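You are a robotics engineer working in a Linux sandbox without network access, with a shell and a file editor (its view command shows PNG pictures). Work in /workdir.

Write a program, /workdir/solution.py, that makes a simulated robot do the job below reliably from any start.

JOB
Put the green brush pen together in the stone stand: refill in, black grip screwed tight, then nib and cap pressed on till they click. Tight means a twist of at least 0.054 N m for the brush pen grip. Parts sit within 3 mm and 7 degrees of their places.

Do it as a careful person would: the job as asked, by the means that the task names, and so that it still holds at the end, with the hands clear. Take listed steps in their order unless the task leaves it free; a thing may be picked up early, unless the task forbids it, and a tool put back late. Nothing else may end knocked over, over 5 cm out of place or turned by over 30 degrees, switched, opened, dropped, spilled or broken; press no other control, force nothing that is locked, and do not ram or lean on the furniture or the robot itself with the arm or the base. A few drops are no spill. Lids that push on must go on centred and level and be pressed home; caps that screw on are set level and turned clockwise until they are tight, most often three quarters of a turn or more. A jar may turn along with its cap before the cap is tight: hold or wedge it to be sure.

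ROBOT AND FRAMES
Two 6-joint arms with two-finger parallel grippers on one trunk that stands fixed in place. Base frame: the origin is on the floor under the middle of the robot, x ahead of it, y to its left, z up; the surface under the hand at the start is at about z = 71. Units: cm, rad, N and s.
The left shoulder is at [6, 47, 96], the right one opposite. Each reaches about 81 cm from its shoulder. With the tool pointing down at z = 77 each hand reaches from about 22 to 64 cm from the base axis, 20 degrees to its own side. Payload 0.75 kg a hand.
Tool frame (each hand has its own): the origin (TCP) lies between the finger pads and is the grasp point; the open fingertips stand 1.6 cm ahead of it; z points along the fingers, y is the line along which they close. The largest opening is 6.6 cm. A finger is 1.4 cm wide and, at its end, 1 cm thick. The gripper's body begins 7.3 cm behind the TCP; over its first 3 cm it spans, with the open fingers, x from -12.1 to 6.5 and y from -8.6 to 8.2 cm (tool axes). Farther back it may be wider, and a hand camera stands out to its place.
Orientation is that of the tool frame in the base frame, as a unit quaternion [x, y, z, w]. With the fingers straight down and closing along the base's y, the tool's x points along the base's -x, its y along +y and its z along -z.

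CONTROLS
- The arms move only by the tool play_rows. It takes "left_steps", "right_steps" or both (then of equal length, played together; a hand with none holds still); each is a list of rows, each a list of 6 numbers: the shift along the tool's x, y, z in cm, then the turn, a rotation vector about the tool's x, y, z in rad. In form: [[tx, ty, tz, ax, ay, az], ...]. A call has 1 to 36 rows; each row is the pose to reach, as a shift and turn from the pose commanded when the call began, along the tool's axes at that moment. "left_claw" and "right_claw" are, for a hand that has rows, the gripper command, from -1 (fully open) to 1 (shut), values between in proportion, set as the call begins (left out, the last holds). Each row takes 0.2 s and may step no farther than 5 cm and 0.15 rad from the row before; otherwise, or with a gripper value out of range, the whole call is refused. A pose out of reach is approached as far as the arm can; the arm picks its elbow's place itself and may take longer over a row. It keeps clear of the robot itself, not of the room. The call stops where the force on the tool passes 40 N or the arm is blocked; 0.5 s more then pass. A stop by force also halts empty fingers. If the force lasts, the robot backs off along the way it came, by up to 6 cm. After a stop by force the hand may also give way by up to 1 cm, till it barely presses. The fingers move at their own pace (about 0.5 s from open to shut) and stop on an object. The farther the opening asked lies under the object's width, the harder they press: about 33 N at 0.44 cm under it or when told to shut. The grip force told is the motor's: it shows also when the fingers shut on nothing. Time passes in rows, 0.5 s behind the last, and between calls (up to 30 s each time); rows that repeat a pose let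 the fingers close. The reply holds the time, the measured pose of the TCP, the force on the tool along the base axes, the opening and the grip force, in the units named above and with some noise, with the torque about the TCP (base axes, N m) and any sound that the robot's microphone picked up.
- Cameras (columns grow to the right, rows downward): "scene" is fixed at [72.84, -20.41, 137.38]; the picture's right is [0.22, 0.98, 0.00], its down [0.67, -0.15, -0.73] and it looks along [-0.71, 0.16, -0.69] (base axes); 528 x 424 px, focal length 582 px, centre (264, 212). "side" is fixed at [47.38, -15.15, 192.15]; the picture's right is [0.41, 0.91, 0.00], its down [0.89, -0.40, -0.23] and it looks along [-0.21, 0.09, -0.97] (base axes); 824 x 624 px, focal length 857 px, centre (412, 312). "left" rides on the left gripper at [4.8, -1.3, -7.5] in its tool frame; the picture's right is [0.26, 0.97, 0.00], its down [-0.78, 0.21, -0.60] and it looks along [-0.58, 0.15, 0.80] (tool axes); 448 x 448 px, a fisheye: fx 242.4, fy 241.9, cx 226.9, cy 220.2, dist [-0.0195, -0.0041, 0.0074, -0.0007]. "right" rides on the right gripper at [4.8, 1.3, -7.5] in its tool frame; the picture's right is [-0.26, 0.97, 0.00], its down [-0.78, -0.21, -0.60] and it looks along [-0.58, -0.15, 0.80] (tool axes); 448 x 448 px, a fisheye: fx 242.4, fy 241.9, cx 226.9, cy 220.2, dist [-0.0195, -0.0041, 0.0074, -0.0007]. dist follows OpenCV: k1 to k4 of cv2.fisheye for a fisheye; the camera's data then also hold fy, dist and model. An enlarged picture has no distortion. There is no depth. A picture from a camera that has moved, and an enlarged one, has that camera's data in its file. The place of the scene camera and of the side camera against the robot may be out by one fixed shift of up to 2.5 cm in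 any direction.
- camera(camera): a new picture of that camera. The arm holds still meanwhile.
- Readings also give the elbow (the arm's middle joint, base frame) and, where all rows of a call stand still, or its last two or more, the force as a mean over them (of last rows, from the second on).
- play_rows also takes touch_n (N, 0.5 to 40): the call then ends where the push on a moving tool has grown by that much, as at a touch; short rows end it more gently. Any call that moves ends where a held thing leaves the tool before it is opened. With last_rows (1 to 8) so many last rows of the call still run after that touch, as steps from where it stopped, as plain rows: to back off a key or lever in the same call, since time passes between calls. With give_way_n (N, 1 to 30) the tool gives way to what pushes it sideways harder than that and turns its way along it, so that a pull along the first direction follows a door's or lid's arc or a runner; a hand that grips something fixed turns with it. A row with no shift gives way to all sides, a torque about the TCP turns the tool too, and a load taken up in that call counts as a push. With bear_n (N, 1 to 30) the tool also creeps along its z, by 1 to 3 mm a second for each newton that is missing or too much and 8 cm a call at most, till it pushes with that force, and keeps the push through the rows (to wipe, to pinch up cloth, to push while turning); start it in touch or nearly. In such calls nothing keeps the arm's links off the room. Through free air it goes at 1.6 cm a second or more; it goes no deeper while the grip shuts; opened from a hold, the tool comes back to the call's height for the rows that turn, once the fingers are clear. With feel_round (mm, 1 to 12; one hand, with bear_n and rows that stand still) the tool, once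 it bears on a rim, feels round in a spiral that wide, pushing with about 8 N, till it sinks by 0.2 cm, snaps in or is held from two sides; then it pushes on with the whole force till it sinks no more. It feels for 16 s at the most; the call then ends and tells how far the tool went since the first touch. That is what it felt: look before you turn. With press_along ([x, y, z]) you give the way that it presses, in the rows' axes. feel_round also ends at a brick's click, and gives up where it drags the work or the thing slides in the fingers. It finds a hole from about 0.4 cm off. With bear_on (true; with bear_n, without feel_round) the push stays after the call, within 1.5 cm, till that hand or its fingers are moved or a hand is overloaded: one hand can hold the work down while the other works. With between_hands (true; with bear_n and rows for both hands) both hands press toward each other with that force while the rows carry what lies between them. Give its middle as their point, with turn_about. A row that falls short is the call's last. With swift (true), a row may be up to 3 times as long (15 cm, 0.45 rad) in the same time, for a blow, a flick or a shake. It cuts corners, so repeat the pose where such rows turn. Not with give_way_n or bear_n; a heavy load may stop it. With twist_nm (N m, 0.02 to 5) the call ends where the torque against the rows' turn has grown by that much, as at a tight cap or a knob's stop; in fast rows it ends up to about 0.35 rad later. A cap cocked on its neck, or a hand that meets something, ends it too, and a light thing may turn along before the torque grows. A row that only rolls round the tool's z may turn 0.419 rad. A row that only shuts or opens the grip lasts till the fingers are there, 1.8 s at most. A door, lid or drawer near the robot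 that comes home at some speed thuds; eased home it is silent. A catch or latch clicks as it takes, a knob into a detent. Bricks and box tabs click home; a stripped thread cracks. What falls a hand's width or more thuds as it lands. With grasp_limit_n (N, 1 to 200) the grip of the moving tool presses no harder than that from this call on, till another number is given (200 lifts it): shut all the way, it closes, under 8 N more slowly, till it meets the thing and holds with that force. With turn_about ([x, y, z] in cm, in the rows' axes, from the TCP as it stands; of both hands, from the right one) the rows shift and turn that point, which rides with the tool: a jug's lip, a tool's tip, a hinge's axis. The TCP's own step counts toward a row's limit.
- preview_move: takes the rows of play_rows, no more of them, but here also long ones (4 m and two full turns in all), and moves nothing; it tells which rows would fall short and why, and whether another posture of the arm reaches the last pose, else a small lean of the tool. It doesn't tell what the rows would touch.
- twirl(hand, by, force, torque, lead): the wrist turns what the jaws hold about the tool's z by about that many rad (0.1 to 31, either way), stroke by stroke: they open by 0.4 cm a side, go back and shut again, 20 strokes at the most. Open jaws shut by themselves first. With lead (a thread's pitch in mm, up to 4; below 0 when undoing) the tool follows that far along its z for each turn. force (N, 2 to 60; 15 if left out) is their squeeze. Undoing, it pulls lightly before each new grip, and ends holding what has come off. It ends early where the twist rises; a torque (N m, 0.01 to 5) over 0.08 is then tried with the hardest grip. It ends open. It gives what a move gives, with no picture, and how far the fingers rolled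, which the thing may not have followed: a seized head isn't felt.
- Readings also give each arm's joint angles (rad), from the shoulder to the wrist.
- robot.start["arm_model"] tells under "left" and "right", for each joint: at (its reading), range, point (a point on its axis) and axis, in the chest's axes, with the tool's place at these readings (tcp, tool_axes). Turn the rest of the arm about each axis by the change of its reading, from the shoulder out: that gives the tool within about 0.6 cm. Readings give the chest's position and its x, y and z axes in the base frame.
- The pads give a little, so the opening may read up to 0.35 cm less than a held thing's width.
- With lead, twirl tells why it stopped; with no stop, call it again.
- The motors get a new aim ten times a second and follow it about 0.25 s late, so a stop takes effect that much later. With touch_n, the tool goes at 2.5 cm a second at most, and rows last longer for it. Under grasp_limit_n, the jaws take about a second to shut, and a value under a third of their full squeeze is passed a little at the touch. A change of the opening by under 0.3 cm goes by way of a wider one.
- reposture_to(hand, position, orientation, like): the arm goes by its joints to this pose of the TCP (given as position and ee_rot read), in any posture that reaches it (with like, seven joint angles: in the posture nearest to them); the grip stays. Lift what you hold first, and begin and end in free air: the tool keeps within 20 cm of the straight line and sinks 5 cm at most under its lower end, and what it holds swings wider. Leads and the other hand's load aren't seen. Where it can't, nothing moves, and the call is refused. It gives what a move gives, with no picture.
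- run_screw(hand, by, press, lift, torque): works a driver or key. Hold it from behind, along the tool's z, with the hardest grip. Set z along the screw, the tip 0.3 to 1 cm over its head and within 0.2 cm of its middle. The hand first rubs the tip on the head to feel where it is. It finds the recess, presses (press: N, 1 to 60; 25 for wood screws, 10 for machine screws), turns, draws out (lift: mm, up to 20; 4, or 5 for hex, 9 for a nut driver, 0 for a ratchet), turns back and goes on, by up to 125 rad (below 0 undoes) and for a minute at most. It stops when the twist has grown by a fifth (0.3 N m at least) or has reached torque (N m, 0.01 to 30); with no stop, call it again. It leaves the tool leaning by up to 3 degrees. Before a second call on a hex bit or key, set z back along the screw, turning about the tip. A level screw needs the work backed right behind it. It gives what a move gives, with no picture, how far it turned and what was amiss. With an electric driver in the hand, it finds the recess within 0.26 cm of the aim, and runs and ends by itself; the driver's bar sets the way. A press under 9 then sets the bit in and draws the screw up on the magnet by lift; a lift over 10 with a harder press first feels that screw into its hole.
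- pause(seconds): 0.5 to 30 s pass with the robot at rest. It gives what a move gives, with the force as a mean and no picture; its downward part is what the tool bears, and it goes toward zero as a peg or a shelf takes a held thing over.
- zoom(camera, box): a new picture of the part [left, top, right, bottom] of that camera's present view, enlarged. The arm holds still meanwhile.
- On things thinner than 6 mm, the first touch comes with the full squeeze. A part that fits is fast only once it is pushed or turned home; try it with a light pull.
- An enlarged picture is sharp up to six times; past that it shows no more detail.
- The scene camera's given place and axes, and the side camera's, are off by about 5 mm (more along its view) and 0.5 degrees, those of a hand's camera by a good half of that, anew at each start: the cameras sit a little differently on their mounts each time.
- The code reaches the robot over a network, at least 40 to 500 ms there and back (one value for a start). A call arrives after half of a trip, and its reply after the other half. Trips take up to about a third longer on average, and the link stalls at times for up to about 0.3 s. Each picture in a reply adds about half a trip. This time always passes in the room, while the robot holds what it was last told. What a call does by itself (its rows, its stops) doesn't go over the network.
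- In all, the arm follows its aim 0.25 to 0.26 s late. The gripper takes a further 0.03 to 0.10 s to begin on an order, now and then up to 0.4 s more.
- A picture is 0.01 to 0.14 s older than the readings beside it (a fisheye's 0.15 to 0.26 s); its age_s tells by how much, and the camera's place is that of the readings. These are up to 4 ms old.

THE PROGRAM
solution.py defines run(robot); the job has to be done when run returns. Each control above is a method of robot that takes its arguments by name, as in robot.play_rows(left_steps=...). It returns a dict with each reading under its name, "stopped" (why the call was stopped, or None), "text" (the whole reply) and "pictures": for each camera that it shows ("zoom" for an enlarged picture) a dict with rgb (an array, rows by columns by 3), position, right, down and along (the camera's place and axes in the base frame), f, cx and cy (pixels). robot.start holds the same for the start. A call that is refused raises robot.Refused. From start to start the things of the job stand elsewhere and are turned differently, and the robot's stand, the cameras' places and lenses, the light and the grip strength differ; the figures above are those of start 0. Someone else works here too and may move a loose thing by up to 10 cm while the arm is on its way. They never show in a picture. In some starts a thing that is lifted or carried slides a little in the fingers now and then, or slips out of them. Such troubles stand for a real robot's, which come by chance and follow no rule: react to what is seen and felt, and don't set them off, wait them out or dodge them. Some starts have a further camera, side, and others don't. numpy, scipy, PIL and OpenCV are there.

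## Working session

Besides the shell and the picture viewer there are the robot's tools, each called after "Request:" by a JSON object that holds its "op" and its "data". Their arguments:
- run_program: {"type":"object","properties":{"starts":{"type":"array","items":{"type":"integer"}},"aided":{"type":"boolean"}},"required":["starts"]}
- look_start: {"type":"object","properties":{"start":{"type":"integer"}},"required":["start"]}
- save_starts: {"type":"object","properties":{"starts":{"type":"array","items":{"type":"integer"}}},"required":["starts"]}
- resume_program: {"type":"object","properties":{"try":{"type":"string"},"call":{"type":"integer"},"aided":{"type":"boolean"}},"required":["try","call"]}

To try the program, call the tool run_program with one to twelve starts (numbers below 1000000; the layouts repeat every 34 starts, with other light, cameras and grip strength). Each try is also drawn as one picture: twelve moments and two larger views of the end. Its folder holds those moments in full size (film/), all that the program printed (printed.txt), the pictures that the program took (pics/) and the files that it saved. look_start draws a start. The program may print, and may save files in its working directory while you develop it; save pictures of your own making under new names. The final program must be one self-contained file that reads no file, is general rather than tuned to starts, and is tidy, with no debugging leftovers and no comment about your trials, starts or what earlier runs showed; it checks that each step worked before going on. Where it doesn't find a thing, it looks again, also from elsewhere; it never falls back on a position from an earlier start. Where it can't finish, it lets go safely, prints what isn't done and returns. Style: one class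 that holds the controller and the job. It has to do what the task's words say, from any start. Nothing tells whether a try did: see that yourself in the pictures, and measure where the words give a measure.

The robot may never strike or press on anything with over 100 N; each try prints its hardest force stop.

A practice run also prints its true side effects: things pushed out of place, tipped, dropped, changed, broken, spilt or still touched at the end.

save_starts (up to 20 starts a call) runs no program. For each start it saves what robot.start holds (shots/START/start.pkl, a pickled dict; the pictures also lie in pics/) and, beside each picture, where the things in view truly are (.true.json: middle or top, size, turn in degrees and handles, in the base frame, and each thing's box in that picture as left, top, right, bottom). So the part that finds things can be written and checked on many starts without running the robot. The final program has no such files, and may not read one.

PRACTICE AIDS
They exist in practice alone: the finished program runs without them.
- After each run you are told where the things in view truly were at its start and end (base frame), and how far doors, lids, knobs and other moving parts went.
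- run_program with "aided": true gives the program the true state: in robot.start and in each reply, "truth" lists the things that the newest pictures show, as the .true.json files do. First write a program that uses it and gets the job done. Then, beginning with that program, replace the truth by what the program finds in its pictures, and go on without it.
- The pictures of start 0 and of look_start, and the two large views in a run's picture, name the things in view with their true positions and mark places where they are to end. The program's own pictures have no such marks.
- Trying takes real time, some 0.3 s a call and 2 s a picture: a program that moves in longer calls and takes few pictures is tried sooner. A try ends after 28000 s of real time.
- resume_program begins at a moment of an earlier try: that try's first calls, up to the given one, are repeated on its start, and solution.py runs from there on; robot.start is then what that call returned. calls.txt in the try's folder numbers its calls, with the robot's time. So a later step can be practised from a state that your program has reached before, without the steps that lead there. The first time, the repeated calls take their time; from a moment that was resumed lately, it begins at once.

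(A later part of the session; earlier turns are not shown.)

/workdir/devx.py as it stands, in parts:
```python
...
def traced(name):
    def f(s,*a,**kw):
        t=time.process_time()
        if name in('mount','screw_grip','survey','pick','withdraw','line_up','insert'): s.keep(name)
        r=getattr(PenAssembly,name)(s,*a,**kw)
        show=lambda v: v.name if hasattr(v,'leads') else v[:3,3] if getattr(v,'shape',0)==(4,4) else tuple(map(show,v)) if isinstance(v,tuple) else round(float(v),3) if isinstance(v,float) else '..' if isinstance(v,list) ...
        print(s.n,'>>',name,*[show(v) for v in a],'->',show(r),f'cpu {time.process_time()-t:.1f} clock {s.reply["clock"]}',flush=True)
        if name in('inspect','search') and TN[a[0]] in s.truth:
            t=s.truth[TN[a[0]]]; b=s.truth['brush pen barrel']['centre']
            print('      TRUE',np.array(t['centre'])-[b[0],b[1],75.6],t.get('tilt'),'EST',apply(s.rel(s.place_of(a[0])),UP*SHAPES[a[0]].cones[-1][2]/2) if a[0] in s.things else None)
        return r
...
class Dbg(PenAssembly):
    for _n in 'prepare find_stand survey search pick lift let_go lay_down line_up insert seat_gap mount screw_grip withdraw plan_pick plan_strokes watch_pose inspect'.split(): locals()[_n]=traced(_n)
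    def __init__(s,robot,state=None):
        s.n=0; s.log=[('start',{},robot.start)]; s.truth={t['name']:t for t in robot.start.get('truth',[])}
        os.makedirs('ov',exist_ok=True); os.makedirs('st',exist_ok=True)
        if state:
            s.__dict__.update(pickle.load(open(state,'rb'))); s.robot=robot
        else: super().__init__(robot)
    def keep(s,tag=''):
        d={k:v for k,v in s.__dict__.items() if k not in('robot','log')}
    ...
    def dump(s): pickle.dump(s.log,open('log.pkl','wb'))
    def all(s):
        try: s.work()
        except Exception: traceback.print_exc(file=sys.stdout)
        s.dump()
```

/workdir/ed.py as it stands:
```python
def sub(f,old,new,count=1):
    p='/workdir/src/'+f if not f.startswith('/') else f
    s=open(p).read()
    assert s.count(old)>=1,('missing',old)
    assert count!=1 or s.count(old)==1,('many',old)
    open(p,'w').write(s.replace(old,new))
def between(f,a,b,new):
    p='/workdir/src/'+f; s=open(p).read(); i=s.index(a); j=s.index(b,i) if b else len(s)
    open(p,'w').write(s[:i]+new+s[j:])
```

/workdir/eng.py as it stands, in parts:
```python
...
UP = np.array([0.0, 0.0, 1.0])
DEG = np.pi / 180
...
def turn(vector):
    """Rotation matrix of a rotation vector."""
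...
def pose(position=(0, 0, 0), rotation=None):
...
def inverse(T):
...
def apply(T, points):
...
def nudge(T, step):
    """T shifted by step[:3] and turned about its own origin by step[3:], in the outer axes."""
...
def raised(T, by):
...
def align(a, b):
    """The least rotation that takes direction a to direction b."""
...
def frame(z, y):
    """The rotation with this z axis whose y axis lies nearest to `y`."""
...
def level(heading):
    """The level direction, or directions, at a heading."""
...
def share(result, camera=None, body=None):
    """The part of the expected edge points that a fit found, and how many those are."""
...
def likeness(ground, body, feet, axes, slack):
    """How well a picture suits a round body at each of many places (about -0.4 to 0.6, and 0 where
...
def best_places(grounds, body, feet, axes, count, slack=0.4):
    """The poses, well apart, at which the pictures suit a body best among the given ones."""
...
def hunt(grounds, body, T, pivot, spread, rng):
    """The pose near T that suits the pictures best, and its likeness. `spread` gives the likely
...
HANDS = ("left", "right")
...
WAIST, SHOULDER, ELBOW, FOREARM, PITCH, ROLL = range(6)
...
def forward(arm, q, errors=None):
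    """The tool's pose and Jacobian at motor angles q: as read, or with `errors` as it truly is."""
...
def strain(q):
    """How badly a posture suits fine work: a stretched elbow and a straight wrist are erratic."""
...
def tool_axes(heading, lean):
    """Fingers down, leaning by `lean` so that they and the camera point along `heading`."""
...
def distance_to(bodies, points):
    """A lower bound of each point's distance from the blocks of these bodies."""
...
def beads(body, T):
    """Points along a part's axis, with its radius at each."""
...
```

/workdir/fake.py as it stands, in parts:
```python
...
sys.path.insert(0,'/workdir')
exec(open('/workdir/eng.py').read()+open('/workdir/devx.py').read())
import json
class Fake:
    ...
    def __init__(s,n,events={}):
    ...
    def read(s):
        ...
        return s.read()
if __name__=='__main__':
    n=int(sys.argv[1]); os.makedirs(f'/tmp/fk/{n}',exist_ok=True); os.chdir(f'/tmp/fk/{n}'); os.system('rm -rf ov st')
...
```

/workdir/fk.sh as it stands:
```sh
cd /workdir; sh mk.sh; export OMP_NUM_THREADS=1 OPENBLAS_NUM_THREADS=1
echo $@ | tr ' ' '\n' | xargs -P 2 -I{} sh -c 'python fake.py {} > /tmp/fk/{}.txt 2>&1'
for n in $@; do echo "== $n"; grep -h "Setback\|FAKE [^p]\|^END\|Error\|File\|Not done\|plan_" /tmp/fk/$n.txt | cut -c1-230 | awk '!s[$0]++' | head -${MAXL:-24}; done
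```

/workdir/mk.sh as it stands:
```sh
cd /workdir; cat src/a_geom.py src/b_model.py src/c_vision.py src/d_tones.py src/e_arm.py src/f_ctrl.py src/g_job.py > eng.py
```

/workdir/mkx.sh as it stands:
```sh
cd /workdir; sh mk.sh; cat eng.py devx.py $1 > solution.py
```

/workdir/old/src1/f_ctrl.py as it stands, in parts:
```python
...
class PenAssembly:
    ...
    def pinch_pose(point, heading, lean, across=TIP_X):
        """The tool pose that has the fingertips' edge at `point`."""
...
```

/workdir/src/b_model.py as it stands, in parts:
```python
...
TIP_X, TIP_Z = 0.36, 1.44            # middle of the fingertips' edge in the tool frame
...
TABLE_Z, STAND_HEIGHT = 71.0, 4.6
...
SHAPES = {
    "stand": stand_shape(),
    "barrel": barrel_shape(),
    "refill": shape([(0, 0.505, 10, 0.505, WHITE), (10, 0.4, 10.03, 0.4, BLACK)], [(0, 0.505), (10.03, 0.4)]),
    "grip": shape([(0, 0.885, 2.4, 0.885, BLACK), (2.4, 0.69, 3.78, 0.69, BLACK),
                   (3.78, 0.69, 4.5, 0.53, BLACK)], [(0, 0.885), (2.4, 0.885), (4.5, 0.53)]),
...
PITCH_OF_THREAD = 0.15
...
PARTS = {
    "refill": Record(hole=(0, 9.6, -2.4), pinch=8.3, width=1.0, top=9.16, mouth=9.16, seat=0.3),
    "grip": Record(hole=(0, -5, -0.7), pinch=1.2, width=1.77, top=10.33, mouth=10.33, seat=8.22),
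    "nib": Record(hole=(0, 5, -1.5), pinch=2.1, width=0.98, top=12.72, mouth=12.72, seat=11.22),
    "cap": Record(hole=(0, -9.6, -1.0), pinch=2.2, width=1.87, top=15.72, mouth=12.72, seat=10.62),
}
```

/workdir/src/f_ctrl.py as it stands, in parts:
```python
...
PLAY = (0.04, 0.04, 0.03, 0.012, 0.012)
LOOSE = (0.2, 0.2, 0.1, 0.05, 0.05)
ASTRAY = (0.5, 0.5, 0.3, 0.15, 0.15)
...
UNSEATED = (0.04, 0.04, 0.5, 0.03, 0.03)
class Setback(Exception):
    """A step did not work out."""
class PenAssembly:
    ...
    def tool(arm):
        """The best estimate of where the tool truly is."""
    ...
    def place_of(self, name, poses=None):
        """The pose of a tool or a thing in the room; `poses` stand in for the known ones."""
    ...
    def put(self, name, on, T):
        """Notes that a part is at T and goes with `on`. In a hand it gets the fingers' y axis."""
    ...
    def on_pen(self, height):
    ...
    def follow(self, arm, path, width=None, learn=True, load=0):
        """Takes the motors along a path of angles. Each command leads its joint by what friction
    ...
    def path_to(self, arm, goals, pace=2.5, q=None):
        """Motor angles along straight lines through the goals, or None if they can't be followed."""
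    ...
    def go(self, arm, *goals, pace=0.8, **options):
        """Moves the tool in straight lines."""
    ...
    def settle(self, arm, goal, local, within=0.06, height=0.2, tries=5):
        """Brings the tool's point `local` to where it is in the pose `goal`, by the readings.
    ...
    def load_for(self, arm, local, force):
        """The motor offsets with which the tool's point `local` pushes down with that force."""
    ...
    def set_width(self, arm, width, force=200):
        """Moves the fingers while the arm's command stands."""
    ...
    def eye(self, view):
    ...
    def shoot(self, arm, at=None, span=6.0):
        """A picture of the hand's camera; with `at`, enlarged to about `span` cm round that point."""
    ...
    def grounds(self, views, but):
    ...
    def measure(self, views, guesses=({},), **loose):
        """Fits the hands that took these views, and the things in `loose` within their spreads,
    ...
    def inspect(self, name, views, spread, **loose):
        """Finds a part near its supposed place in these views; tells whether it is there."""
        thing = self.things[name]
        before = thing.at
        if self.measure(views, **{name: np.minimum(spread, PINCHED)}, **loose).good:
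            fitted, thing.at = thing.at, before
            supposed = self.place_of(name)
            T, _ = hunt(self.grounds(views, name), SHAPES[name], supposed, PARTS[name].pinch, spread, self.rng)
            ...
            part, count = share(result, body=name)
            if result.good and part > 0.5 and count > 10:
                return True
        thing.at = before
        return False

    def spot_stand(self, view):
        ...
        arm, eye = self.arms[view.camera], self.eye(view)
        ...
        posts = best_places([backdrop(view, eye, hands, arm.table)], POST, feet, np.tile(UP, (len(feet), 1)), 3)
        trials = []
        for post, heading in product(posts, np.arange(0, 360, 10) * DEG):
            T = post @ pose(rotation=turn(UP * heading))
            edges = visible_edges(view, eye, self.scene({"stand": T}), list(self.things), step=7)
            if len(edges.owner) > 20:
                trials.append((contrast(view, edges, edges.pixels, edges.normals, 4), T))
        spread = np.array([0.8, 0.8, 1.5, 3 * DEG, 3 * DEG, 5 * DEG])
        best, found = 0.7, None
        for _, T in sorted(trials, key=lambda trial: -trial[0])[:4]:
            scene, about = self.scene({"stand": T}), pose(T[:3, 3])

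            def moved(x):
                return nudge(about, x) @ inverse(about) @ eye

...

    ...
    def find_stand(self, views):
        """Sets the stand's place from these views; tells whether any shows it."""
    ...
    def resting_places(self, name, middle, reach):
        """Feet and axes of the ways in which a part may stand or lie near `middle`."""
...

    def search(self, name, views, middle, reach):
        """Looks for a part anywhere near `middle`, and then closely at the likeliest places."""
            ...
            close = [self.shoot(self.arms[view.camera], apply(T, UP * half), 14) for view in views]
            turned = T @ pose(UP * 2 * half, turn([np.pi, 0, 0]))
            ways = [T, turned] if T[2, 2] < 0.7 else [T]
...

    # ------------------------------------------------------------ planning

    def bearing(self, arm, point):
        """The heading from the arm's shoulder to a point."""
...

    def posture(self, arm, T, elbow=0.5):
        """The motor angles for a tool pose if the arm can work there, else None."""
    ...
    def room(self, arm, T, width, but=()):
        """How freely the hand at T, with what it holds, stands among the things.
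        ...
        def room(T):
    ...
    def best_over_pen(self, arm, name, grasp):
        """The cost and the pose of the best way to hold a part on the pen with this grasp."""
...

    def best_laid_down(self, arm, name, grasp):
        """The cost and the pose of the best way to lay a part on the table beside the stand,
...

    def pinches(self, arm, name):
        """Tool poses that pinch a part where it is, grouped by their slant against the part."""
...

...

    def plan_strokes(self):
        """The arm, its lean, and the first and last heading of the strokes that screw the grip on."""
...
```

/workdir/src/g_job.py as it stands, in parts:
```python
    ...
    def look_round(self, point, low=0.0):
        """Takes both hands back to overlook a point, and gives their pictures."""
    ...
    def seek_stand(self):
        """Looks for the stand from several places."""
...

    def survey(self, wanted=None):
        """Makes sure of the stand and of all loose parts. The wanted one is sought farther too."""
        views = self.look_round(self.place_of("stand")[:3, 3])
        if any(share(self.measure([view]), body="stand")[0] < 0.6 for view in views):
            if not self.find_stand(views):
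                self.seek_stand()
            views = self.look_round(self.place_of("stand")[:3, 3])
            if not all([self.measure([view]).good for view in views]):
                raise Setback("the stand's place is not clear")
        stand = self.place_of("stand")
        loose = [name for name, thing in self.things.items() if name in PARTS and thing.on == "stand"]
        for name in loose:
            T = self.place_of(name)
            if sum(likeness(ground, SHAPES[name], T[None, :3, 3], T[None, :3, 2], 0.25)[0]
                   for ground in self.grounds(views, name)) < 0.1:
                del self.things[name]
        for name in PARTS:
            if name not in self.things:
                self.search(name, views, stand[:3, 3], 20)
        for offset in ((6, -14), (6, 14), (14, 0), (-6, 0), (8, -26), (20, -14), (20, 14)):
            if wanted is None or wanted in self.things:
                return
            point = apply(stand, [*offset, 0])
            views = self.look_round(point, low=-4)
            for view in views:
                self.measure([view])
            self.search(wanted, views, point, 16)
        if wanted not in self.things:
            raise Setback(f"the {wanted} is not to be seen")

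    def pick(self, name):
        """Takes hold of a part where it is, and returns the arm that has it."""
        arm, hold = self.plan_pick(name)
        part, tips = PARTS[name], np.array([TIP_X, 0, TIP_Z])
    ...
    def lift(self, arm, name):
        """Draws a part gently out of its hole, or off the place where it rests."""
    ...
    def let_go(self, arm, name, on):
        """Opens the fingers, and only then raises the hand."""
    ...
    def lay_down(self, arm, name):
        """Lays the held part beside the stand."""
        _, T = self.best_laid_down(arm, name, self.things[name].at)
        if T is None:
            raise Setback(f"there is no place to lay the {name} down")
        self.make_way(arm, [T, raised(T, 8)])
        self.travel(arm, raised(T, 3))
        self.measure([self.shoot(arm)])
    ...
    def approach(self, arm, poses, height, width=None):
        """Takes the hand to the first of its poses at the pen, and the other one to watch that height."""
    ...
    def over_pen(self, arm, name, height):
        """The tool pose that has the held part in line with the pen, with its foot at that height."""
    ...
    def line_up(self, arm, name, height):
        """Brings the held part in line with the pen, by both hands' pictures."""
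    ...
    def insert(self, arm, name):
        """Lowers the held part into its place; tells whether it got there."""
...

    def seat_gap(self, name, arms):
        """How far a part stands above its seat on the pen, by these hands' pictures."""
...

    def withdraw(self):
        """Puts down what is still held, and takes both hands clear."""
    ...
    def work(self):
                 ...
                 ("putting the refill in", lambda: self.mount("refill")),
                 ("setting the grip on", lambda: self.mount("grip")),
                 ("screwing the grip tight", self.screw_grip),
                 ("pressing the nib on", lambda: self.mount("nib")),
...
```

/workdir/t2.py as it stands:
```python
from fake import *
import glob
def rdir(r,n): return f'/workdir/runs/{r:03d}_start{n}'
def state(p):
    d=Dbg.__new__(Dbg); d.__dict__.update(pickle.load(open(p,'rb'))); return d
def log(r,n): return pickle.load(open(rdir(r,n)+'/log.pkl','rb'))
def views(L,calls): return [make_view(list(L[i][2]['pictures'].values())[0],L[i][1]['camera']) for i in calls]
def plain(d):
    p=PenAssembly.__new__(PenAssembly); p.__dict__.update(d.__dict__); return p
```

View /workdir/v/t.png

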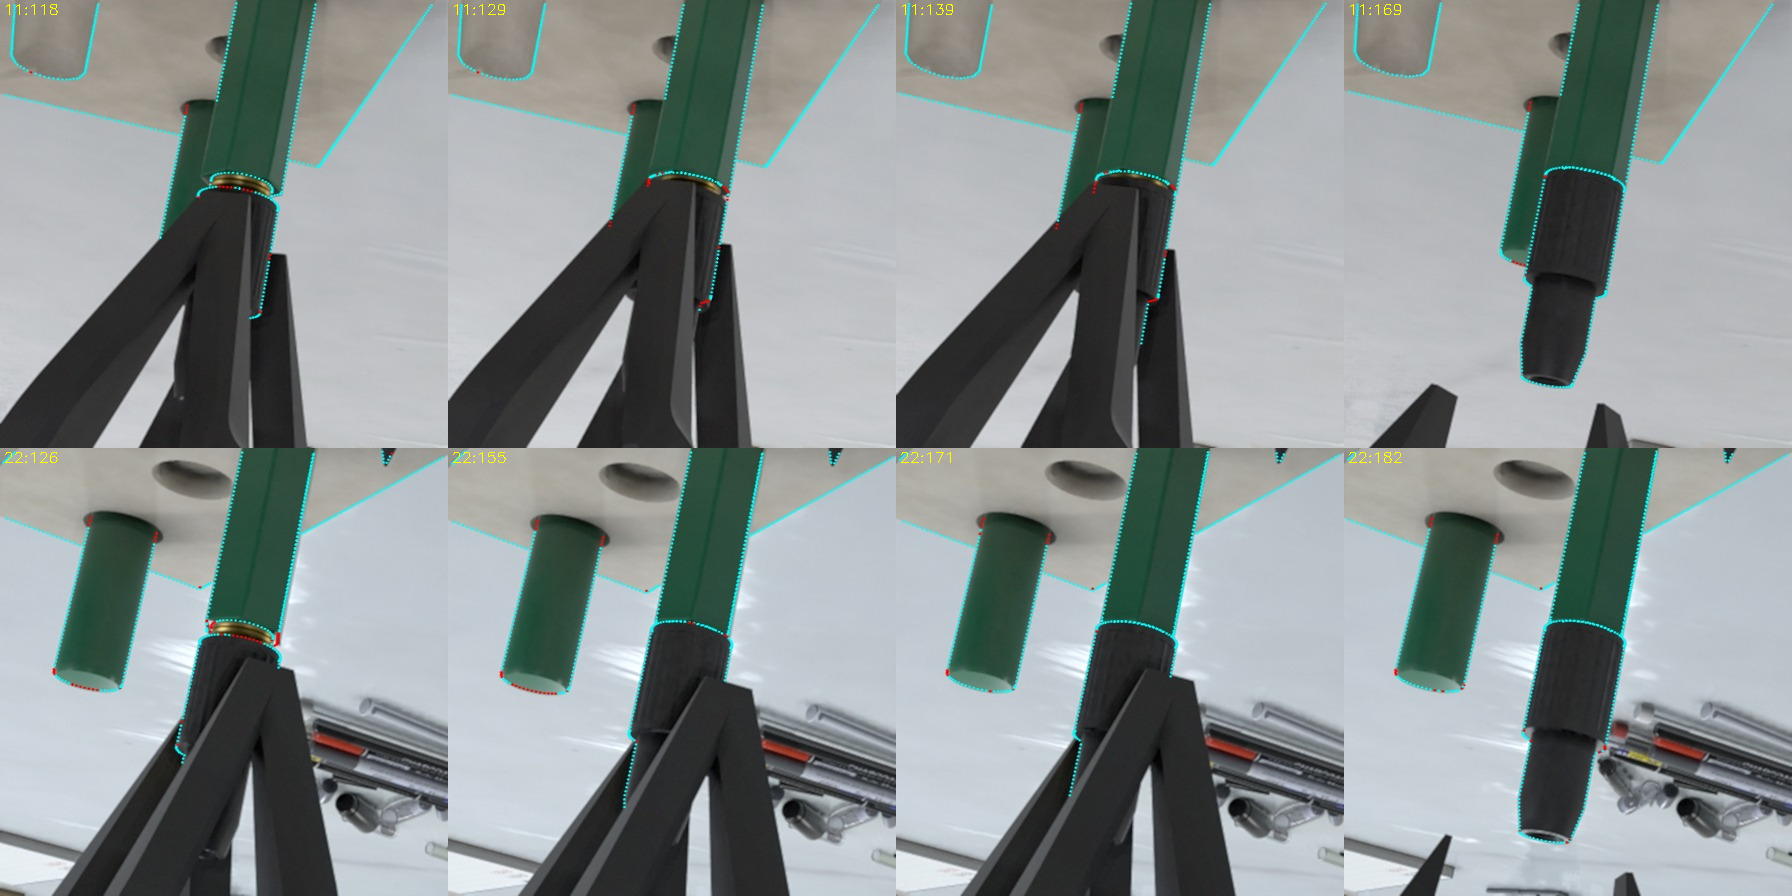

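```bash
cd /workdir; python - <<'E'
from ed import *
sub('f_ctrl.py','''        """Finds a part near its supposed place in these views; tells whether it is there."""''','''        """Finds a part near its supposed place in these views. Gives the share of its edges
        that are seen, or 0 if it isn't there."""''')
sub('f_ctrl.py','''            if result.good and part > 0.5 and count > 10:
                return True
        thing.at = before
        return False
''','''            if result.good and part > 0.48 and count > 10:
                return part
        thing.at = before
        return 0
''')
between('f_ctrl.py','''            turned = T @ pose(UP * 2 * half''','''    # ------------------------------------------------------------ planning''','''            trials = []
            for way in [T, T @ pose(UP * 2 * half, turn([np.pi, 0, 0]))][:1 + (T[2, 2] < 0.7)]:
                way, score = hunt(self.grounds(close, name), body, way, half, ASTRAY, self.rng)
                self.put(name, "stand", way)
                trials.append((self.inspect(name, close, LOOSE) if score > 0.2 else 0, self.things.pop(name)))
            seen, thing = max(trials, key=lambda trial: trial[0])
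            if seen:
                self.things[name] = thing
                return True
        return False

''')
between('f_ctrl.py','    def best_laid_down','    def pinches','''    def best_laid_down(self, arm, name, grasp, upright=False):
        """The cost and the pose of the best way to lay a part on the table beside the stand, with
        its top toward a shoulder, so that it can be taken up anew at a better slant."""
        stand, part = self.place_of("stand"), PARTS[name]
        options = []
        for spot, swing, taker in product(((9.5, 7), (9.5, -7), (-2, 18.5), (-2, -18.5), (3, 18.5), (3, -18.5)),
                                          np.arange(-45, 46, 15) * DEG, self.arms.values()):
            point = apply(stand, [*spot, -STAND_HEIGHT])
            way = level(self.bearing(taker, point) + swing)
            cost = 2 * abs(swing) + 0.3 * abs(np.linalg.norm(point - taker.points[SHOULDER]) - 60)
            for across in np.cross(UP, way) * [[1], [-1]]:
                P = (pose(point, frame(UP, across)) if upright else
                     pose(point + UP * part.width / 2 + way * part.pinch, frame(-way, across)))
                options.append((cost, P @ inverse(grasp)))
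        for cost, T in sorted(options, key=lambda option: option[0]):
            points, radii = beads(SHAPES[name], T @ grasp)
            if (T[2, 2] < -0.5 and np.min(distance_to([(SHAPES["stand"], stand)], points) - radii) > 1.5
                    and all(self.posture(arm, raised(T, height)) is not None for height in (0, 8))
                    and self.room(arm, T, part.width + 1.3, but=[name]) > 0.6):
                return cost, T
        return np.inf, None

''')
between('g_job.py','    def survey','    def pick','''    def survey(self, wanted=None):
        """Makes sure of the stand and of all loose parts. The wanted one is sought farther too."""
        views = self.look_round(self.place_of("stand")[:3, 3])
        if any(share(self.measure([view]), body="stand")[0] < 0.6 for view in views):
            if not self.find_stand(views):
                self.seek_stand()
            views = self.look_round(self.place_of("stand")[:3, 3])
            if not all([self.measure([view]).good for view in views]):
                raise Setback("the stand's place is not clear")
        if wanted and wanted not in self.things:
            self.things[wanted] = Record(on="barrel", at=pose(UP * PARTS[wanted].seat))
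            self.seat_gap(wanted)
        for name in [name for name in PARTS if name in self.things and self.things[name].on == "stand"]:
            T = self.place_of(name)
            if sum(likeness(ground, SHAPES[name], T[None, :3, 3], T[None, :3, 2], 0.25)[0]
                   for ground in self.grounds(views, name)) < 0.1:
                del self.things[name]
        stand = self.place_of("stand")
        for name in PARTS:
            if name not in self.things:
                self.search(name, views, stand[:3, 3], 20)
        for offset in ((6, -14), (6, 14), (14, 0), (-6, 0), (8, -26), (20, -14), (20, 14)):
            if wanted is None or wanted in self.things:
                return
            point = apply(stand, [*offset, 0])
            views = self.look_round(point, low=-4)
            for view in views:
                self.measure([view])
            self.search(wanted, views, point, 16)
        if wanted not in self.things:
            raise Setback(f"the {wanted} is not to be seen")

''')
sub('g_job.py','''        _, T = self.best_laid_down(arm, name, self.things[name].at)
        if T is None:
''','''        _, T = self.best_laid_down(arm, name, self.things[name].at)
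        if T is None:
            _, T = self.best_laid_down(arm, name, self.things[name].at, upright=True)
        if T is None:
''')
between('g_job.py','    def seat_gap','    def withdraw','''    def seat_gap(self, name):
        """How far a part stands above its seat on the pen, by both hands' pictures. One that isn't
        seen there counts as lost."""
        part, thing = PARTS[name], self.things[name]
        thing.at = pose(UP * np.clip(thing.at[2, 3], part.seat, part.seat + 0.6))
        views = [self.shoot(arm, self.on_pen(max(part.seat + 1, 9)), 8) for arm in self.arms.values()]
        if self.inspect(name, views, UNSEATED, barrel=PLAY) and thing.at[2, 3] > part.seat - 0.25:
            return thing.at[2, 3] - part.seat
        del self.things[name]
        return np.inf

    def is_home(self, name):
        """Whether a part is seen to sit on the pen as it should. The grip has yet to be screwed down."""
        allowed = {"refill": 0.3, "grip": 0.8}.get(name, 0.25 if self.clicked else 0.06)
        if self.seat_gap(name) > allowed:
            return False
        self.things[name].at = pose(UP * (self.things[name].at[2, 3] if name == "grip" else PARTS[name].seat))
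        return True

    def fetch(self, name):
        """Gets a part into a hand that can hold it upright on the pen; gives the arm and that pose."""
        for _ in range(3):
            if self.things[name].on not in self.arms:
                self.lift(self.pick(name), name)
            arm, grasp = self.arms[self.things[name].on], self.things[name].at
            seated = self.best_over_pen(arm, name, grasp)[1] if grasp[2, 2] < -0.45 else None
            if seated is not None:
                return arm, seated
            self.lay_down(arm, name)
            self.survey(name)
        raise Setback(f"the {name} can't be held upright")

    def mount(self, name):
        """Puts a part in or on the pen, and checks that it sits there."""
        part = PARTS[name]
        self.survey(name)
        if self.things[name].on == "barrel":
            if self.is_home(name):
                return
            self.survey(name)
        if self.things[name].on == "barrel":
            arm = self.pick(name)
            self.insert(arm, name)
        else:
            arm, seated = self.fetch(name)
            self.approach(arm, [raised(seated, part.top - part.seat + 2), seated], part.mouth)
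            for _ in range(4):
                for height in sorted({part.top, part.mouth}, reverse=True):
                    self.line_up(arm, name, height + 0.5)
                if self.insert(arm, name):
                    break
                self.go(arm, self.over_pen(arm, name, part.top + 1.2))
            else:
                raise Setback(f"the {name} doesn't go into its place")
        self.let_go(arm, name, "barrel")
        if not self.is_home(name):
            raise Setback(f"the {name} is not home")

    def screw_grip(self):
        """Sets the grip on and turns it clockwise, stroke by stroke, till it is down and tight.
        The squeeze is limited, so that the fingers slip before the thread could suffer."""
        self.mount("grip")
        self.look_round(self.place_of("stand")[:3, 3])
        arm, lean, first, last = self.plan_strokes()
        part, across = PARTS["grip"], TIP_X if lean else 0.1
        tips = np.array([across, 0, TIP_Z])
        proud = max(self.things["grip"].at[2, 3] - part.seat, 0)
        self.things["grip"].at = pose(UP * (part.seat + proud))

        def at(heading):
            return pinch_pose(self.on_pen(part.seat + 1.4), tool_axes(heading, lean), across)

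        def swing(start, end, load=0):
            if lean:
                path = self.path_to(arm, map(at, np.linspace(start, end, int(abs(end - start) / 0.1) + 2)[1:]), 2.6)
            else:
                roll = np.eye(6)[ROLL] * (end - start) * np.sign(forward(arm, arm.q)[1][5, ROLL])
                path = np.linspace(arm.q, arm.q + roll, int(abs(end - start) / 0.135) + 2)[1:]
            if path is None or not self.follow(arm, path, learn=False, load=load):
                raise Setback("a stroke on the grip was held up")

        def stroke(stops, squeeze):
            """Turns the grip through these headings; gives the mean twist that it met."""
            self.measure([self.shoot(arm)])
            self.settle(arm, at(first), tips, within=0.12 if lean else 0.06, height=0.3)
            self.set_width(arm, 0, force=squeeze)
            twists = []
            try:
                if abs(arm.width - part.width) > 0.4:
                    raise Setback("the fingers missed the grip")
                load = self.load_for(arm, tips, 2)
                for start, end in zip([first, *stops], stops):
                    swing(start, end, load)
                    twists.append(arm.twist / np.cos(lean))
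                self.follow(arm, [arm.q], learn=False)
            finally:
                self.set_width(arm, 3.6)
            return np.mean(twists[-4:])

        middle = (first + last) / 2
        self.approach(arm, [raised(at(middle), 4.5), *map(at, np.linspace(first, last, 13))], part.seat + 1, 3.6)
        self.measure([self.shoot(arm)])
        self.settle(arm, raised(at(middle), 4.5), tips, within=0.3, height=0.8)
        self.go(arm, at(middle))
        heading, left = middle, (proud + 0.06) / PITCH_OF_THREAD * 2 * np.pi
        for squeeze in (20, 20, 20, 20, 200, 200):
            while left > 0:
                swing(heading, first)
                heading = max(last, first - max(left, 1))
                stroke([heading], 14)
                left -= first - heading
                self.things["grip"].at = pose(UP * (part.seat + max(left / 2 / np.pi * PITCH_OF_THREAD - 0.06, 0)))
            swing(heading, first)
            heading = max(last, first - 1.5)
            if stroke(np.linspace(first, heading, 6)[1:], squeeze) > 0.08:
                break
            left = 2.0
        else:
            raise Setback("the grip doesn't get tight")
        self.go(arm, raised(self.tool(arm), 4), pace=1.2)
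        if self.seat_gap("grip") > 0.15:
            raise Setback("the grip is not down")
        self.things["grip"].at = pose(UP * part.seat)

''')
sub('g_job.py','''                 ("setting the grip on", lambda: self.mount("grip")),
''','')
E
sh mk.sh; cat > t3.py <<'E'
from t2 import *
L=log(15,1); d=state(rdir(15,1)+'/st/16.pkl'); os.chdir('/tmp/fk'); os.makedirs('ov',exist_ok=True); os.makedirs('st',exist_ok=True)
V=views(L,[15,16]); Z=views(L,[17,18])
for v in V: d.measure([v])
del d.things['grip']; d.shoot=lambda arm,*a: Z[HANDS.index(arm.name)]
d.search('grip',V,d.place_of('stand')[:3,3],20)
E
python t3.py | cut -c1-170; timeout 500 sh fk.sh 1 9
```

```text
16 see ok l.sta=104/111 l.bar=51/52 l.ref=31/42 l.gri=7/26 l.nib=29/32 l.cap=21/21 0.2s
16 see ok r.sta=128/134 r.bar=59/62 r.ref=27/34 r.gri=6/27 r.nib=22/30 r.cap=32/35 0.2s
16 see ok l.sta=228/233 l.bar=115/135 l.cap=62/73 l.gri=88/118 r.sta=310/319 r.bar=142/150 r.ref=18/25 r.nib=50/63 r.cap=31/46 r.gri=87/113 0.6s
      left corr [-0.02  0.01 -0.05] [-0.14 -0.14 -0.13]
      right corr [ 0.09 -0.04  0.01] [0.07 0.26 0.02]
      grip [-4.96 -2.61  1.32] tilt [55.95  7.27]
16 see ok l.sta=228/233 l.bar=119/135 l.cap=62/73 l.gri=88/118 r.sta=311/319 r.bar=142/150 r.ref=20/26 r.nib=50/63 r.cap=31/46 r.gri=87/113 1.2s
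      grip [-4.96 -2.61  1.32] tilt [55.96  7.21]
16 >> inspect grip .. (0.2, 0.2, 0.1, 0.05, 0.05) -> 0.758 cpu 2.6 clock 48.1
      TRUE [-2.8 -2.3  0.9] 100 EST [-2.76 -2.32  0.93]
16 see ok l.sta=230/236 l.bar=117/134 l.cap=62/73 l.gri=49/100 r.sta=312/322 r.bar=142/150 r.ref=20/26 r.nib=50/63 r.cap=31/46 r.gri=29/96 0.6s
      grip [-0.86 -2.05  0.23] tilt [-53.26  -6.97]
16 see ok l.sta=230/236 l.bar=114/134 l.cap=61/72 l.gri=47/100 r.sta=312/322 r.bar=142/150 r.ref=20/26 r.nib=50/63 r.cap=31/46 r.gri=33/96 1.1s
      grip [-0.86 -2.06  0.23] tilt [-53.27  -6.9 ]
16 >> inspect grip .. (0.2, 0.2, 0.1, 0.05, 0.05) -> 0 cpu 2.2 clock 48.1
      TRUE [-2.8 -2.3  0.9] 100 EST [-2.93 -2.3   0.98]
16 >> search grip .. [34.59  8.71 75.6 ] 20 -> True cpu 10.9 clock 48.1
      TRUE [-2.8 -2.3  0.9] 100 EST [-2.76 -2.32  0.93]
== 1
18 >> plan_pick refill -> ('left', array([-0.15, -0.04,  9.78])) cpu 5.2 clock 25.2
FAKE enters refill off 0.014 tilt 0.4
53 >> plan_pick grip -> ('left', array([-1.43, -0.2 ,  0.84])) cpu 3.3 clock 99.4
FAKE laid grip [44.4  14.2  71.69] [-0.76  0.65 -0.02]
76 >> plan_pick grip -> ('left', array([1.44, 0.  , 0.84])) cpu 3.8 clock 154.0
Setback in screwing the grip tight: the grip is no longer where it was
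81 >> plan_pick grip -> ('left', array([1.44, 0.  , 0.84])) cpu 4.1 clock 163.0
86 >> plan_pick grip -> ('left', array([1.44, 0.  , 0.84])) cpu 3.8 clock 172.0
93 >> plan_pick grip -> ('left', array([1.44, 0.  , 0.84])) cpu 3.5 clock 184.0
98 >> plan_pick grip -> ('left', array([1.44, 0.  , 0.84])) cpu 3.4 clock 193.0
Not done: screwing the grip tight, pressing the nib on, pressing the cap on
END {'refill': ('barrel', array([0. , 0. , 0.3])), 'grip': ('stand', array([ 9.9 ,  6.39, -3.71])), 'nib': ('stand', array([ 0. ,  5. , -1.5])), 'cap': ('stand', array([ 0. , -9.6, -1. ]))} calls 63 pics 42 clock 204 real 187
== 9
20 >> plan_pick refill -> ('left', array([-0.01,  0.65,  9.63])) cpu 6.2 clock 30.0
FAKE enters refill off 0.013 tilt 0.8
FAKE TOUCH left barrel -0.05
56 >> plan_pick grip -> ('right', array([-0.02, -0.41,  2.63])) cpu 4.7 clock 107.0
FAKE enters grip off 0.018 tilt 0.1
90 >> plan_strokes -> ('right', 0.628, 1.688, -0.057) cpu 1.7 clock 174.6
191 >> plan_pick nib -> ('left', array([0.02, 0.65, 3.43])) cpu 4.9 clock 436.6
FAKE enters nib off 0.001 tilt 0.2
FAKE TOUCH left grip -0.1
FAKE TOUCH left grip -0.15
223 >> plan_pick cap -> ('right', array([ 0.07, -0.4 ,  3.63])) cpu 6.7 clock 500.8
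FAKE enters cap off 0.012 tilt 0.1
END {'refill': ('barrel', array([0. , 0. , 0.3])), 'grip': ('barrel', array([0.  , 0.  , 8.22])), 'nib': ('barrel', array([ 0.  ,  0.  , 11.23])), 'cap': ('barrel', array([ 0.  ,  0.  , 10.62]))} calls 184 pics 78 clock 571 real 3
```

```bash
cd /workdir; python - <<'E'
from ed import *
between('f_ctrl.py','    def search(self','''    # ------------------------------------------------------------ planning''','''    def confirm(self, name, T):
        """Looks closely whether a part rests near T, and notes its place if so."""
        body = SHAPES[name]
        half = body.cones[-1][2] / 2
        self.things.pop(name, None)
        views = [self.shoot(arm, apply(T, UP * half), 14) for arm in self.arms.values()]
        grounds, trials = self.grounds(views, name), []
        for way in [T] if T[2, 2] > 0.7 else [T, T @ pose(UP * 2 * half, turn([np.pi, 0, 0]))]:
            way, score = hunt(grounds, body, way, half, ASTRAY, self.rng)
            self.put(name, "stand", way)
            trials.append((self.inspect(name, views, LOOSE) if score > 0.15 else 0, self.things.pop(name)))
        seen, thing = max(trials, key=lambda trial: trial[0])
        if seen:
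            self.things[name] = thing
        return bool(seen)

    def search(self, name, views, middle, reach):
        """Looks for a part anywhere near `middle`, and then closely at the likeliest places."""
        body, grounds = SHAPES[name], self.grounds(views, name)
        places = best_places(grounds, body, *self.resting_places(name, middle, reach), 8)
        places.append(self.place_of("stand") @ pose(PARTS[name].hole))
        found = sorted((hunt(grounds, body, T, body.cones[-1][2] / 2, ASTRAY, self.rng) for T in places),
                       key=lambda place: -place[1])
        return any(score > 0.15 and self.confirm(name, T) for T, score in found[:3])

''')
sub('g_job.py','''                del self.things[name]
        stand = self.place_of("stand")
''','''                del self.things[name]
            elif name == wanted:
                self.confirm(name, T)
        stand = self.place_of("stand")
''')
sub('g_job.py','tries=5','tries=8')
sub('/workdir/devx.py',"survey search pick","survey search confirm pick")
sub('/workdir/devx.py',"in('inspect','search')","in('inspect','search','confirm')")
E
timeout 560 sh fk.sh 1 2
```

```text
(no output)
```

```bash
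cd /workdir; pkill -f fake.py; for n in 1 2; do grep -h "Setback\|FAKE [^p]\|^END\|Error\|File\|Not done\|plan_\|confirm\|search" /tmp/fk/$n.txt | cut -c1-200 | head -30; done
```

```text
18 >> confirm refill [33.43 14.68 73.2 ] -> True cpu 6.0 clock 25.2
20 >> confirm grip [28.38  2.73 76.56] -> True cpu 9.0 clock 25.2
20 >> search grip .. [33.47  5.08 75.6 ] 20 -> True cpu 14.5 clock 25.2
20 >> plan_pick refill -> ('left', array([-0.15, -0.04,  9.78])) cpu 5.8 clock 25.2
FAKE enters refill off 0.005 tilt 0.4
58 >> confirm grip [28.43  2.65 76.56] -> True cpu 9.9 clock 101.8
58 >> plan_pick grip -> ('left', array([-1.2 ,  0.87,  1.05])) cpu 4.1 clock 101.8
FAKE laid grip [43.99  2.14 71.61] [-0.39 -0.92  0.01]
83 >> confirm grip [43.87 -0.56 71.88] -> True cpu 8.6 clock 155.2
83 >> search grip .. [33.47  5.08 75.6 ] 20 -> True cpu 13.6 clock 155.2
83 >> plan_pick grip -> ('right', array([0.73, 1.28, 1.35])) cpu 5.9 clock 155.2
FAKE laid grip [44.19  1.91 71.58] [-0.62 -0.79  0.05]
105 >> confirm grip [43.73 -0.94 71.58] -> True cpu 8.2 clock 195.2
105 >> plan_pick grip -> ('right', array([1.48, 0.  , 1.35])) cpu 4.6 clock 195.2
FAKE laid grip [44.2   1.93 71.65] [-0.62 -0.79 -0.03]
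127 >> confirm grip [43.73 -0.94 71.58] -> True cpu 8.4 clock 234.6
Setback in screwing the grip tight: the grip can't be held upright
131 >> confirm grip [43.7  -0.65 71.85] -> True cpu 8.3 clock 234.6
131 >> plan_pick grip -> ('right', array([1.48, 0.  , 1.35])) cpu 5.3 clock 234.6
FAKE laid grip [44.2   1.94 71.64] [-0.62 -0.79 -0.01]
153 >> confirm grip [43.73 -0.92 71.58] -> True cpu 8.5 clock 274.0
153 >> plan_pick grip -> ('right', array([1.48, 0.  , 1.35])) cpu 5.6 clock 274.0
FAKE laid grip [44.17  1.91 71.63] [-0.62 -0.79 -0.04]
175 >> confirm grip [43.72 -0.94 71.56] -> True cpu 9.1 clock 313.0
175 >> plan_pick grip -> ('right', array([1.48, 0.  , 1.35])) cpu 5.7 clock 313.0
FAKE laid grip [44.19  1.93 71.65] [-0.62 -0.79 -0.03]
197 >> confirm grip [43.73 -0.93 71.59] -> True cpu 8.3 clock 352.2
Setback in screwing the grip tight: the grip can't be held upright
201 >> confirm grip [43.91 -0.78 71.84] -> True cpu 8.2 clock 352.2
201 >> plan_pick grip -> ('right', array([ 1.48, -0.  ,  1.35])) cpu 4.9 clock 352.2
18 >> confirm refill [31.84 -0.96 73.2 ] -> True cpu 6.5 clock 24.2
20 >> confirm grip [ 26.39 -14.61  75.51] -> True cpu 6.1 clock 24.2
20 >> search grip .. [ 31.62 -10.55  75.6 ] 20 -> True cpu 11.8 clock 24.2
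20 >> plan_pick refill -> ('right', array([-0.08, -0.13,  9.78])) cpu 6.7 clock 24.2
FAKE enters refill off 0.027 tilt 0.4
56 >> confirm grip [ 26.42 -14.63  75.44] -> True cpu 7.0 clock 91.2
56 >> plan_pick grip -> ('right', array([ 0.1 , -0.01,  2.68])) cpu 3.1 clock 91.2
FAKE enters grip off 0.002 tilt 0.2
89 >> plan_strokes -> ('right', 0.0, 3.529, -1.707) cpu 1.0 clock 155.0
153 >> confirm nib [31.73 -5.56 74.1 ] -> True cpu 6.5 clock 330.0
153 >> plan_pick nib -> ('left', array([0.2 , 0.35, 3.53])) cpu 3.4 clock 330.0
FAKE enters nib off 0.006 tilt 0.2
FAKE TOUCH left grip -0.06
FAKE TOUCH left grip -0.13
FAKE TOUCH left grip -0.13
FAKE TOUCH left grip -0.13
FAKE TOUCH left grip -0.13
FAKE TOUCH left grip -0.13
FAKE TOUCH left grip -0.13
FAKE TOUCH left grip -0.13
FAKE TOUCH left grip -0.13
188 >> confirm cap [ 31.39 -20.15  74.6 ] -> True cpu 6.6 clock 400.8
188 >> plan_pick cap -> ('right', array([-0.05,  0.09,  3.68])) cpu 4.5 clock 400.8
FAKE enters cap off 0.020 tilt 0.2
END {'refill': ('barrel', array([0. , 0. , 0.3])), 'grip': ('barrel', array([0.  , 0.  , 8.22])), 'nib': ('barrel', array([ 0.  ,  0.  , 11.22])), 'cap': ('barrel', array([ 0.  ,  0.  , 10.62]))} call
```

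```bash
cd /workdir; python - <<'E'
from ed import *
between('f_ctrl.py','    def best_laid_down','    def plan_strokes','''    def spare_places(self, name):
        """Costs and poses of places on the table beside the stand where a part would lie with its
        top toward a shoulder, so that a hand can take it up at a good slant."""
        stand, part, places = self.place_of("stand"), PARTS[name], []
        for spot, swing, taker in product(((9, 0), (9, 7), (9, -7), (8, 13), (8, -13), (0, 17), (0, -17)),
                                          np.arange(-45, 46, 15) * DEG, self.arms.values()):
            point = apply(stand, [*spot, part.width / 2 - STAND_HEIGHT])
            heading = self.bearing(taker, point) + swing
            P = pose(point + level(heading) * part.pinch, frame(-level(heading), np.cross(UP, level(heading))))
            points, radii = beads(SHAPES[name], P)
            away = distance_to([(SHAPES["stand"], stand)], points) - radii
            takes = [pinch_pose(point, tool_axes(heading + off * DEG, 33 * DEG)) for off in (0, -10, 10)]
            q = self.posture(taker, takes[0], elbow=0.7)
            if q is not None and away.min() > 1.8 and all(
                    self.room(taker, T, part.width + 1.3, but=[name]) > 0.8 for T in takes):
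                places.append((abs(swing) + strain(q) + 0.2 * away.max(), P))
        return sorted(places, key=lambda place: place[0])

    def best_laid_down(self, arm, name, grasp, places):
        """The cost and the pose of the best way to set a part down at one of these places."""
        for (cost, P), flip in product(places, (0, np.pi)):
            T = P @ pose(rotation=turn(UP * flip)) @ inverse(grasp)
            if (T[2, 2] < -0.5 and all(self.posture(arm, raised(T, height)) is not None for height in (0, 8))
                    and self.room(arm, T, PARTS[name].width + 1.3, but=[name]) > 0.6):
                return cost, T
        return np.inf, None

    def pinches(self, arm, name):
        """Tool poses that pinch a part where it is, grouped by their slant against the part."""
        P = self.place_of(name)
        point, axis = apply(P, UP * PARTS[name].pinch), P[:3, 2]
        if axis[2] > 0.7:
            for slant in np.arange(0, 51, 10) * DEG:
                headings = self.bearing(arm, point) + np.arange(-75, 76, 15) * DEG
                yield slant, [pinch_pose(point, align(UP, axis) @ tool_axes(h, slant)) for h in headings]
        else:
            for slant, flip in product(np.array([40, 48, 54, 60, 75, 90, 105, 120, 135]) * DEG, (0, np.pi)):
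                axes = frame(axis, np.cross(UP, axis)) @ tool_axes(0, slant) @ turn(UP * flip)
                yield slant, [pinch_pose(point, turn(axis * tip * DEG) @ axes) for tip in (0, 8, -8)]

    def plan_pick(self, name):
        """The arm, and its pose against the part, that serve best to pick it up and bring it on."""
        width, plans = PARTS[name].width + 1.3, []
        for arm in self.arms.values():
            for slant, poses in self.pinches(arm, name):
                picks = []
                for T in poses:
                    q = self.posture(arm, T, elbow=0.6)
                    if q is not None and self.posture(arm, raised(T, 5)) is not None:
                        room = min(self.room(arm, raised(T, height), width, but=[name]) for height in (0, 3))
                        if room > 0.4:
                            picks.append((0.6 * strain(q) + 3 * max(1.5 - room, 0), T))
                if picks:
                    cost, T = min(picks, key=lambda pick: pick[0])
                    grasp = inverse(T) @ self.place_of(name)
                    grasp[:3, :3] = frame(grasp[:3, 2], [0, 1, 0])
                    plans.append(Record(cost=cost + 2 * abs(slant - 0.4) + self.rng.uniform(0, 0.3),
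                                        arm=arm, T=T, grasp=grasp, slant=slant))
        costs = [plan.cost + self.best_over_pen(plan.arm, name, plan.grasp)[0] if plan.slant < 61 * DEG else np.inf
                 for plan in plans]
        if not np.isfinite(costs).any():
            places = self.spare_places(name)
            costs = [plan.cost + self.best_laid_down(plan.arm, name, plan.grasp, places)[0] for plan in plans]
        if not np.isfinite(costs).any():
            raise Setback(f"no hand can take the {name} where it is")
        plan = plans[np.argmin(costs)]
        return plan.arm, inverse(self.place_of(name)) @ plan.T

''')
sub('g_job.py','''        """Lays the held part beside the stand."""
        _, T = self.best_laid_down(arm, name, self.things[name].at)
        if T is None:
            _, T = self.best_laid_down(arm, name, self.things[name].at, upright=True)
''','''        """Lays the held part beside the stand, or stands it there if it is held so."""
        lying = self.spare_places(name)
        standing = [(cost, pose(P[:3, 3] - UP * PARTS[name].width / 2, frame(UP, P[:3, 1]))) for cost, P in lying]
        _, T = self.best_laid_down(arm, name, self.things[name].at, lying + standing)
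''')
sub('g_job.py','grasp[2, 2] < -0.45','grasp[2, 2] < -0.35')
E
sh mk.sh; cat > t4.py <<'E'
# planner coverage: parts lying anywhere
from fake import *
LAY={2:0,8:0,1:0,6:0,0:0,11:0,15:0,10:0,3:0,7:0,14:0,13:0,9:0}
def world(n):
    f=Fake.__new__(Fake); f.picture=lambda *a:None; Fake.__init__(f,n); w=f.w
    for a in w.arms.values(): a.errors*=.3
    return w
if __name__=='__main__':
  rng=np.random.default_rng(int(sys.argv[1]))
  for n in map(int,sys.argv[2:]):
    w=world(n); out=[]
    w.things['grip'].at=pose(PARTS['grip'].hole)
    for name,p in PARTS.items():
        t=time.time(); sp=w.spare_places(name); res=''
        for k in range(4):
            xy=rng.uniform([-6,-14],[13,14]); ax=level(rng.uniform(0,7)); L=SHAPES[name].cones[-1][2]
            on=[distance_to([(SHAPES['stand'],np.eye(4))],np.array([[*(xy+ax[:2]*e*L/2),-1]]))[0] for e in(-1,0,1)]
            if on[1]>0 and min(on)<1: xy[0]=5+L/2
            w.things[name]=Record(on='stand',at=pose(np.r_[xy,p.width/2-(4.6 if on[1]>0 else 0)]-ax*L/2,align(UP,ax)))
            try:
                for hop in range(3):
                    arm,hold=w.plan_pick(name); g=inverse(hold); g[:3,:3]=frame(g[:3,2],[0,1,0]); sl=np.arccos(-g[2,2])/DEG
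                    res+=f'{arm.name[0]}{sl:.0f}'+('f' if g[0,2]>0 else '')
                    if sl<62 and w.best_over_pen(arm,name,g)[1] is not None: break
                    T=w.best_laid_down(arm,name,g,sp)[1]; w.put(name,'stand',nudge(T@g,rng.normal(size=6)*[.4,.4,0,0,0,.08])); res+='>'
            except Setback: res+='X(%.0f,%.0f,%.0f)'%(*xy,np.arctan2(ax[1],ax[0])/DEG)
            res+=' '
        out.append(f'{name}[{len(sp)}] {res}')
        w.things[name]=Record(on='barrel',at=pose(UP*p.seat))
    print(n,' | '.join(out),flush=True)
E
export OMP_NUM_THREADS=1 OPENBLAS_NUM_THREADS=1; (timeout 560 python t4.py 1 2 8 1 6 0 11 > /tmp/a.txt 2>&1 & timeout 560 python t4.py 2 9 13 14 7 3 10 15 > /tmp/b.txt 2>&1; wait); cat /tmp/a.txt /tmp/b.txt
```

```text
2 refill[7] l54 r105>l60f l75f>l48f l75>l40f  | grip[11] r105>l40f l90f>l40f r75>r40f r105>l48f  | nib[11] l90f>l40f l90>l54 l40 r75f>r40f  | cap[16] r40f r75>r60f r105>l48f r90f>r40f 
8 refill[7] X(-2,-6,126) l60f l105>l40f X(-2,-10,-157)  | grip[13] r54f r75>r40f r90>r75f>r40f l105>l40f  | nib[13] r60f r90f>r40f X(2,-4,-169) X(-4,-8,-135)  | cap[17] l90f>l40f l60f l105>l40f X(-3,0,58) 
1 refill[6] l54f l75f>l40f l90>l40f r40  | grip[13] l60f X(2,5,63) r90>r40f r90>r40f  | nib[10] l90>l40f l60f l60f l40f  | cap[16] r90>r48f X(-1,1,-136) l120>r48f l120>r54 
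6 refill[5] X(13,-14,147) X(-5,4,19) r60f X(5,9,107)  | grip[10] r54f r60f l60f X(-1,-0,-151)  | nib[9] l40 r90f>r40f r60f r60f  | cap[14] r105>r40f X(1,1,172) r48f r90>r40f 
0 refill[6] r48f X(10,-3,36) r48 X(3,-6,115)  | grip[12] l105f>l60f l54f r75>r40f X(2,-2,-76)  | nib[11] X(-0,0,105) X(1,1,63) X(-1,-2,-170) r75f>r40f  | cap[15] r40f r90>r60f r40 r90>r48f 
9 refill[3] X(-1,-6,-33) X(-4,3,-68) X(10,-12,110) X(10,2,60)  | grip[9] l40 X(6,13,-86) X(1,-9,139) X(7,11,-49)  | nib[7] l40 X(7,-11,42) l90f>l54 l90f>l60f  | cap[12] r60 X(3,11,-25) X(8,13,-123) X(9,-3,79) 
13 refill[2] r40 X(10,-13,-26) r40 X(10,0,16)  | grip[8] X(8,2,-112) X(7,13,91) X(7,2,17) X(-0,12,-45)  | nib[8] r90f>r40f X(1,-4,-150) r60f r60f  | cap[12] r120>r40f X(3,5,2) X(10,8,21) X(13,3,35) 
14 refill[6] l40f l90>l40f l48f X(10,-6,42)  | grip[10] l48f X(-2,-7,-173) X(10,-11,28) X(12,-7,-103)  | nib[10] l54f l105>l40f l105>l40f X(12,-10,-152)  | cap[13] X(8,-0,6) l60f X(8,-12,-27) X(12,-14,-43) 
7 refill[4] l54f X(10,-7,30) r40f X(-1,-0,-2)  | grip[10] X(-1,-1,142) X(-2,-1,73) X(9,3,114) X(12,-4,-91)  | nib[8] X(8,-7,5) X(11,13,68) r60f X(13,13,36)  | cap[15] X(-1,3,175) r90>r54f X(-1,1,170) l60f 
3 refill[5] X(10,-8,17) X(10,-10,103) r40 X(10,-1,111)  | grip[9] r90f>r40f r48f r90f>r40f l40  | nib[9] r75>r40f X(1,-0,28) X(-0,6,42) r75f>r40f  | cap[13] X(8,12,9) X(3,4,-142) X(-0,-1,-71) X(8,4,-165) 
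```

```bash
cd /workdir; python - <<'E'
from ed import *
sub('/workdir/devx.py','''    def all(s):
        try: s.work()
''','''    def all(s,quiet=False):
        if quiet: sys.stdout=open('dbg.txt','w')
        try: s.work()
''')
E
cat > xd.py <<'E'
def run(robot):
    out=sys.stdout
    Dbg(robot).all(True)
    sys.stdout.close(); sys.stdout=out
    L=open('dbg.txt').read().split('\n'); print(sum('Setback' in l for l in L),'setbacks;',L[-2][:150])
E
sh mkx.sh xd.py
```

```text
(no output)
```

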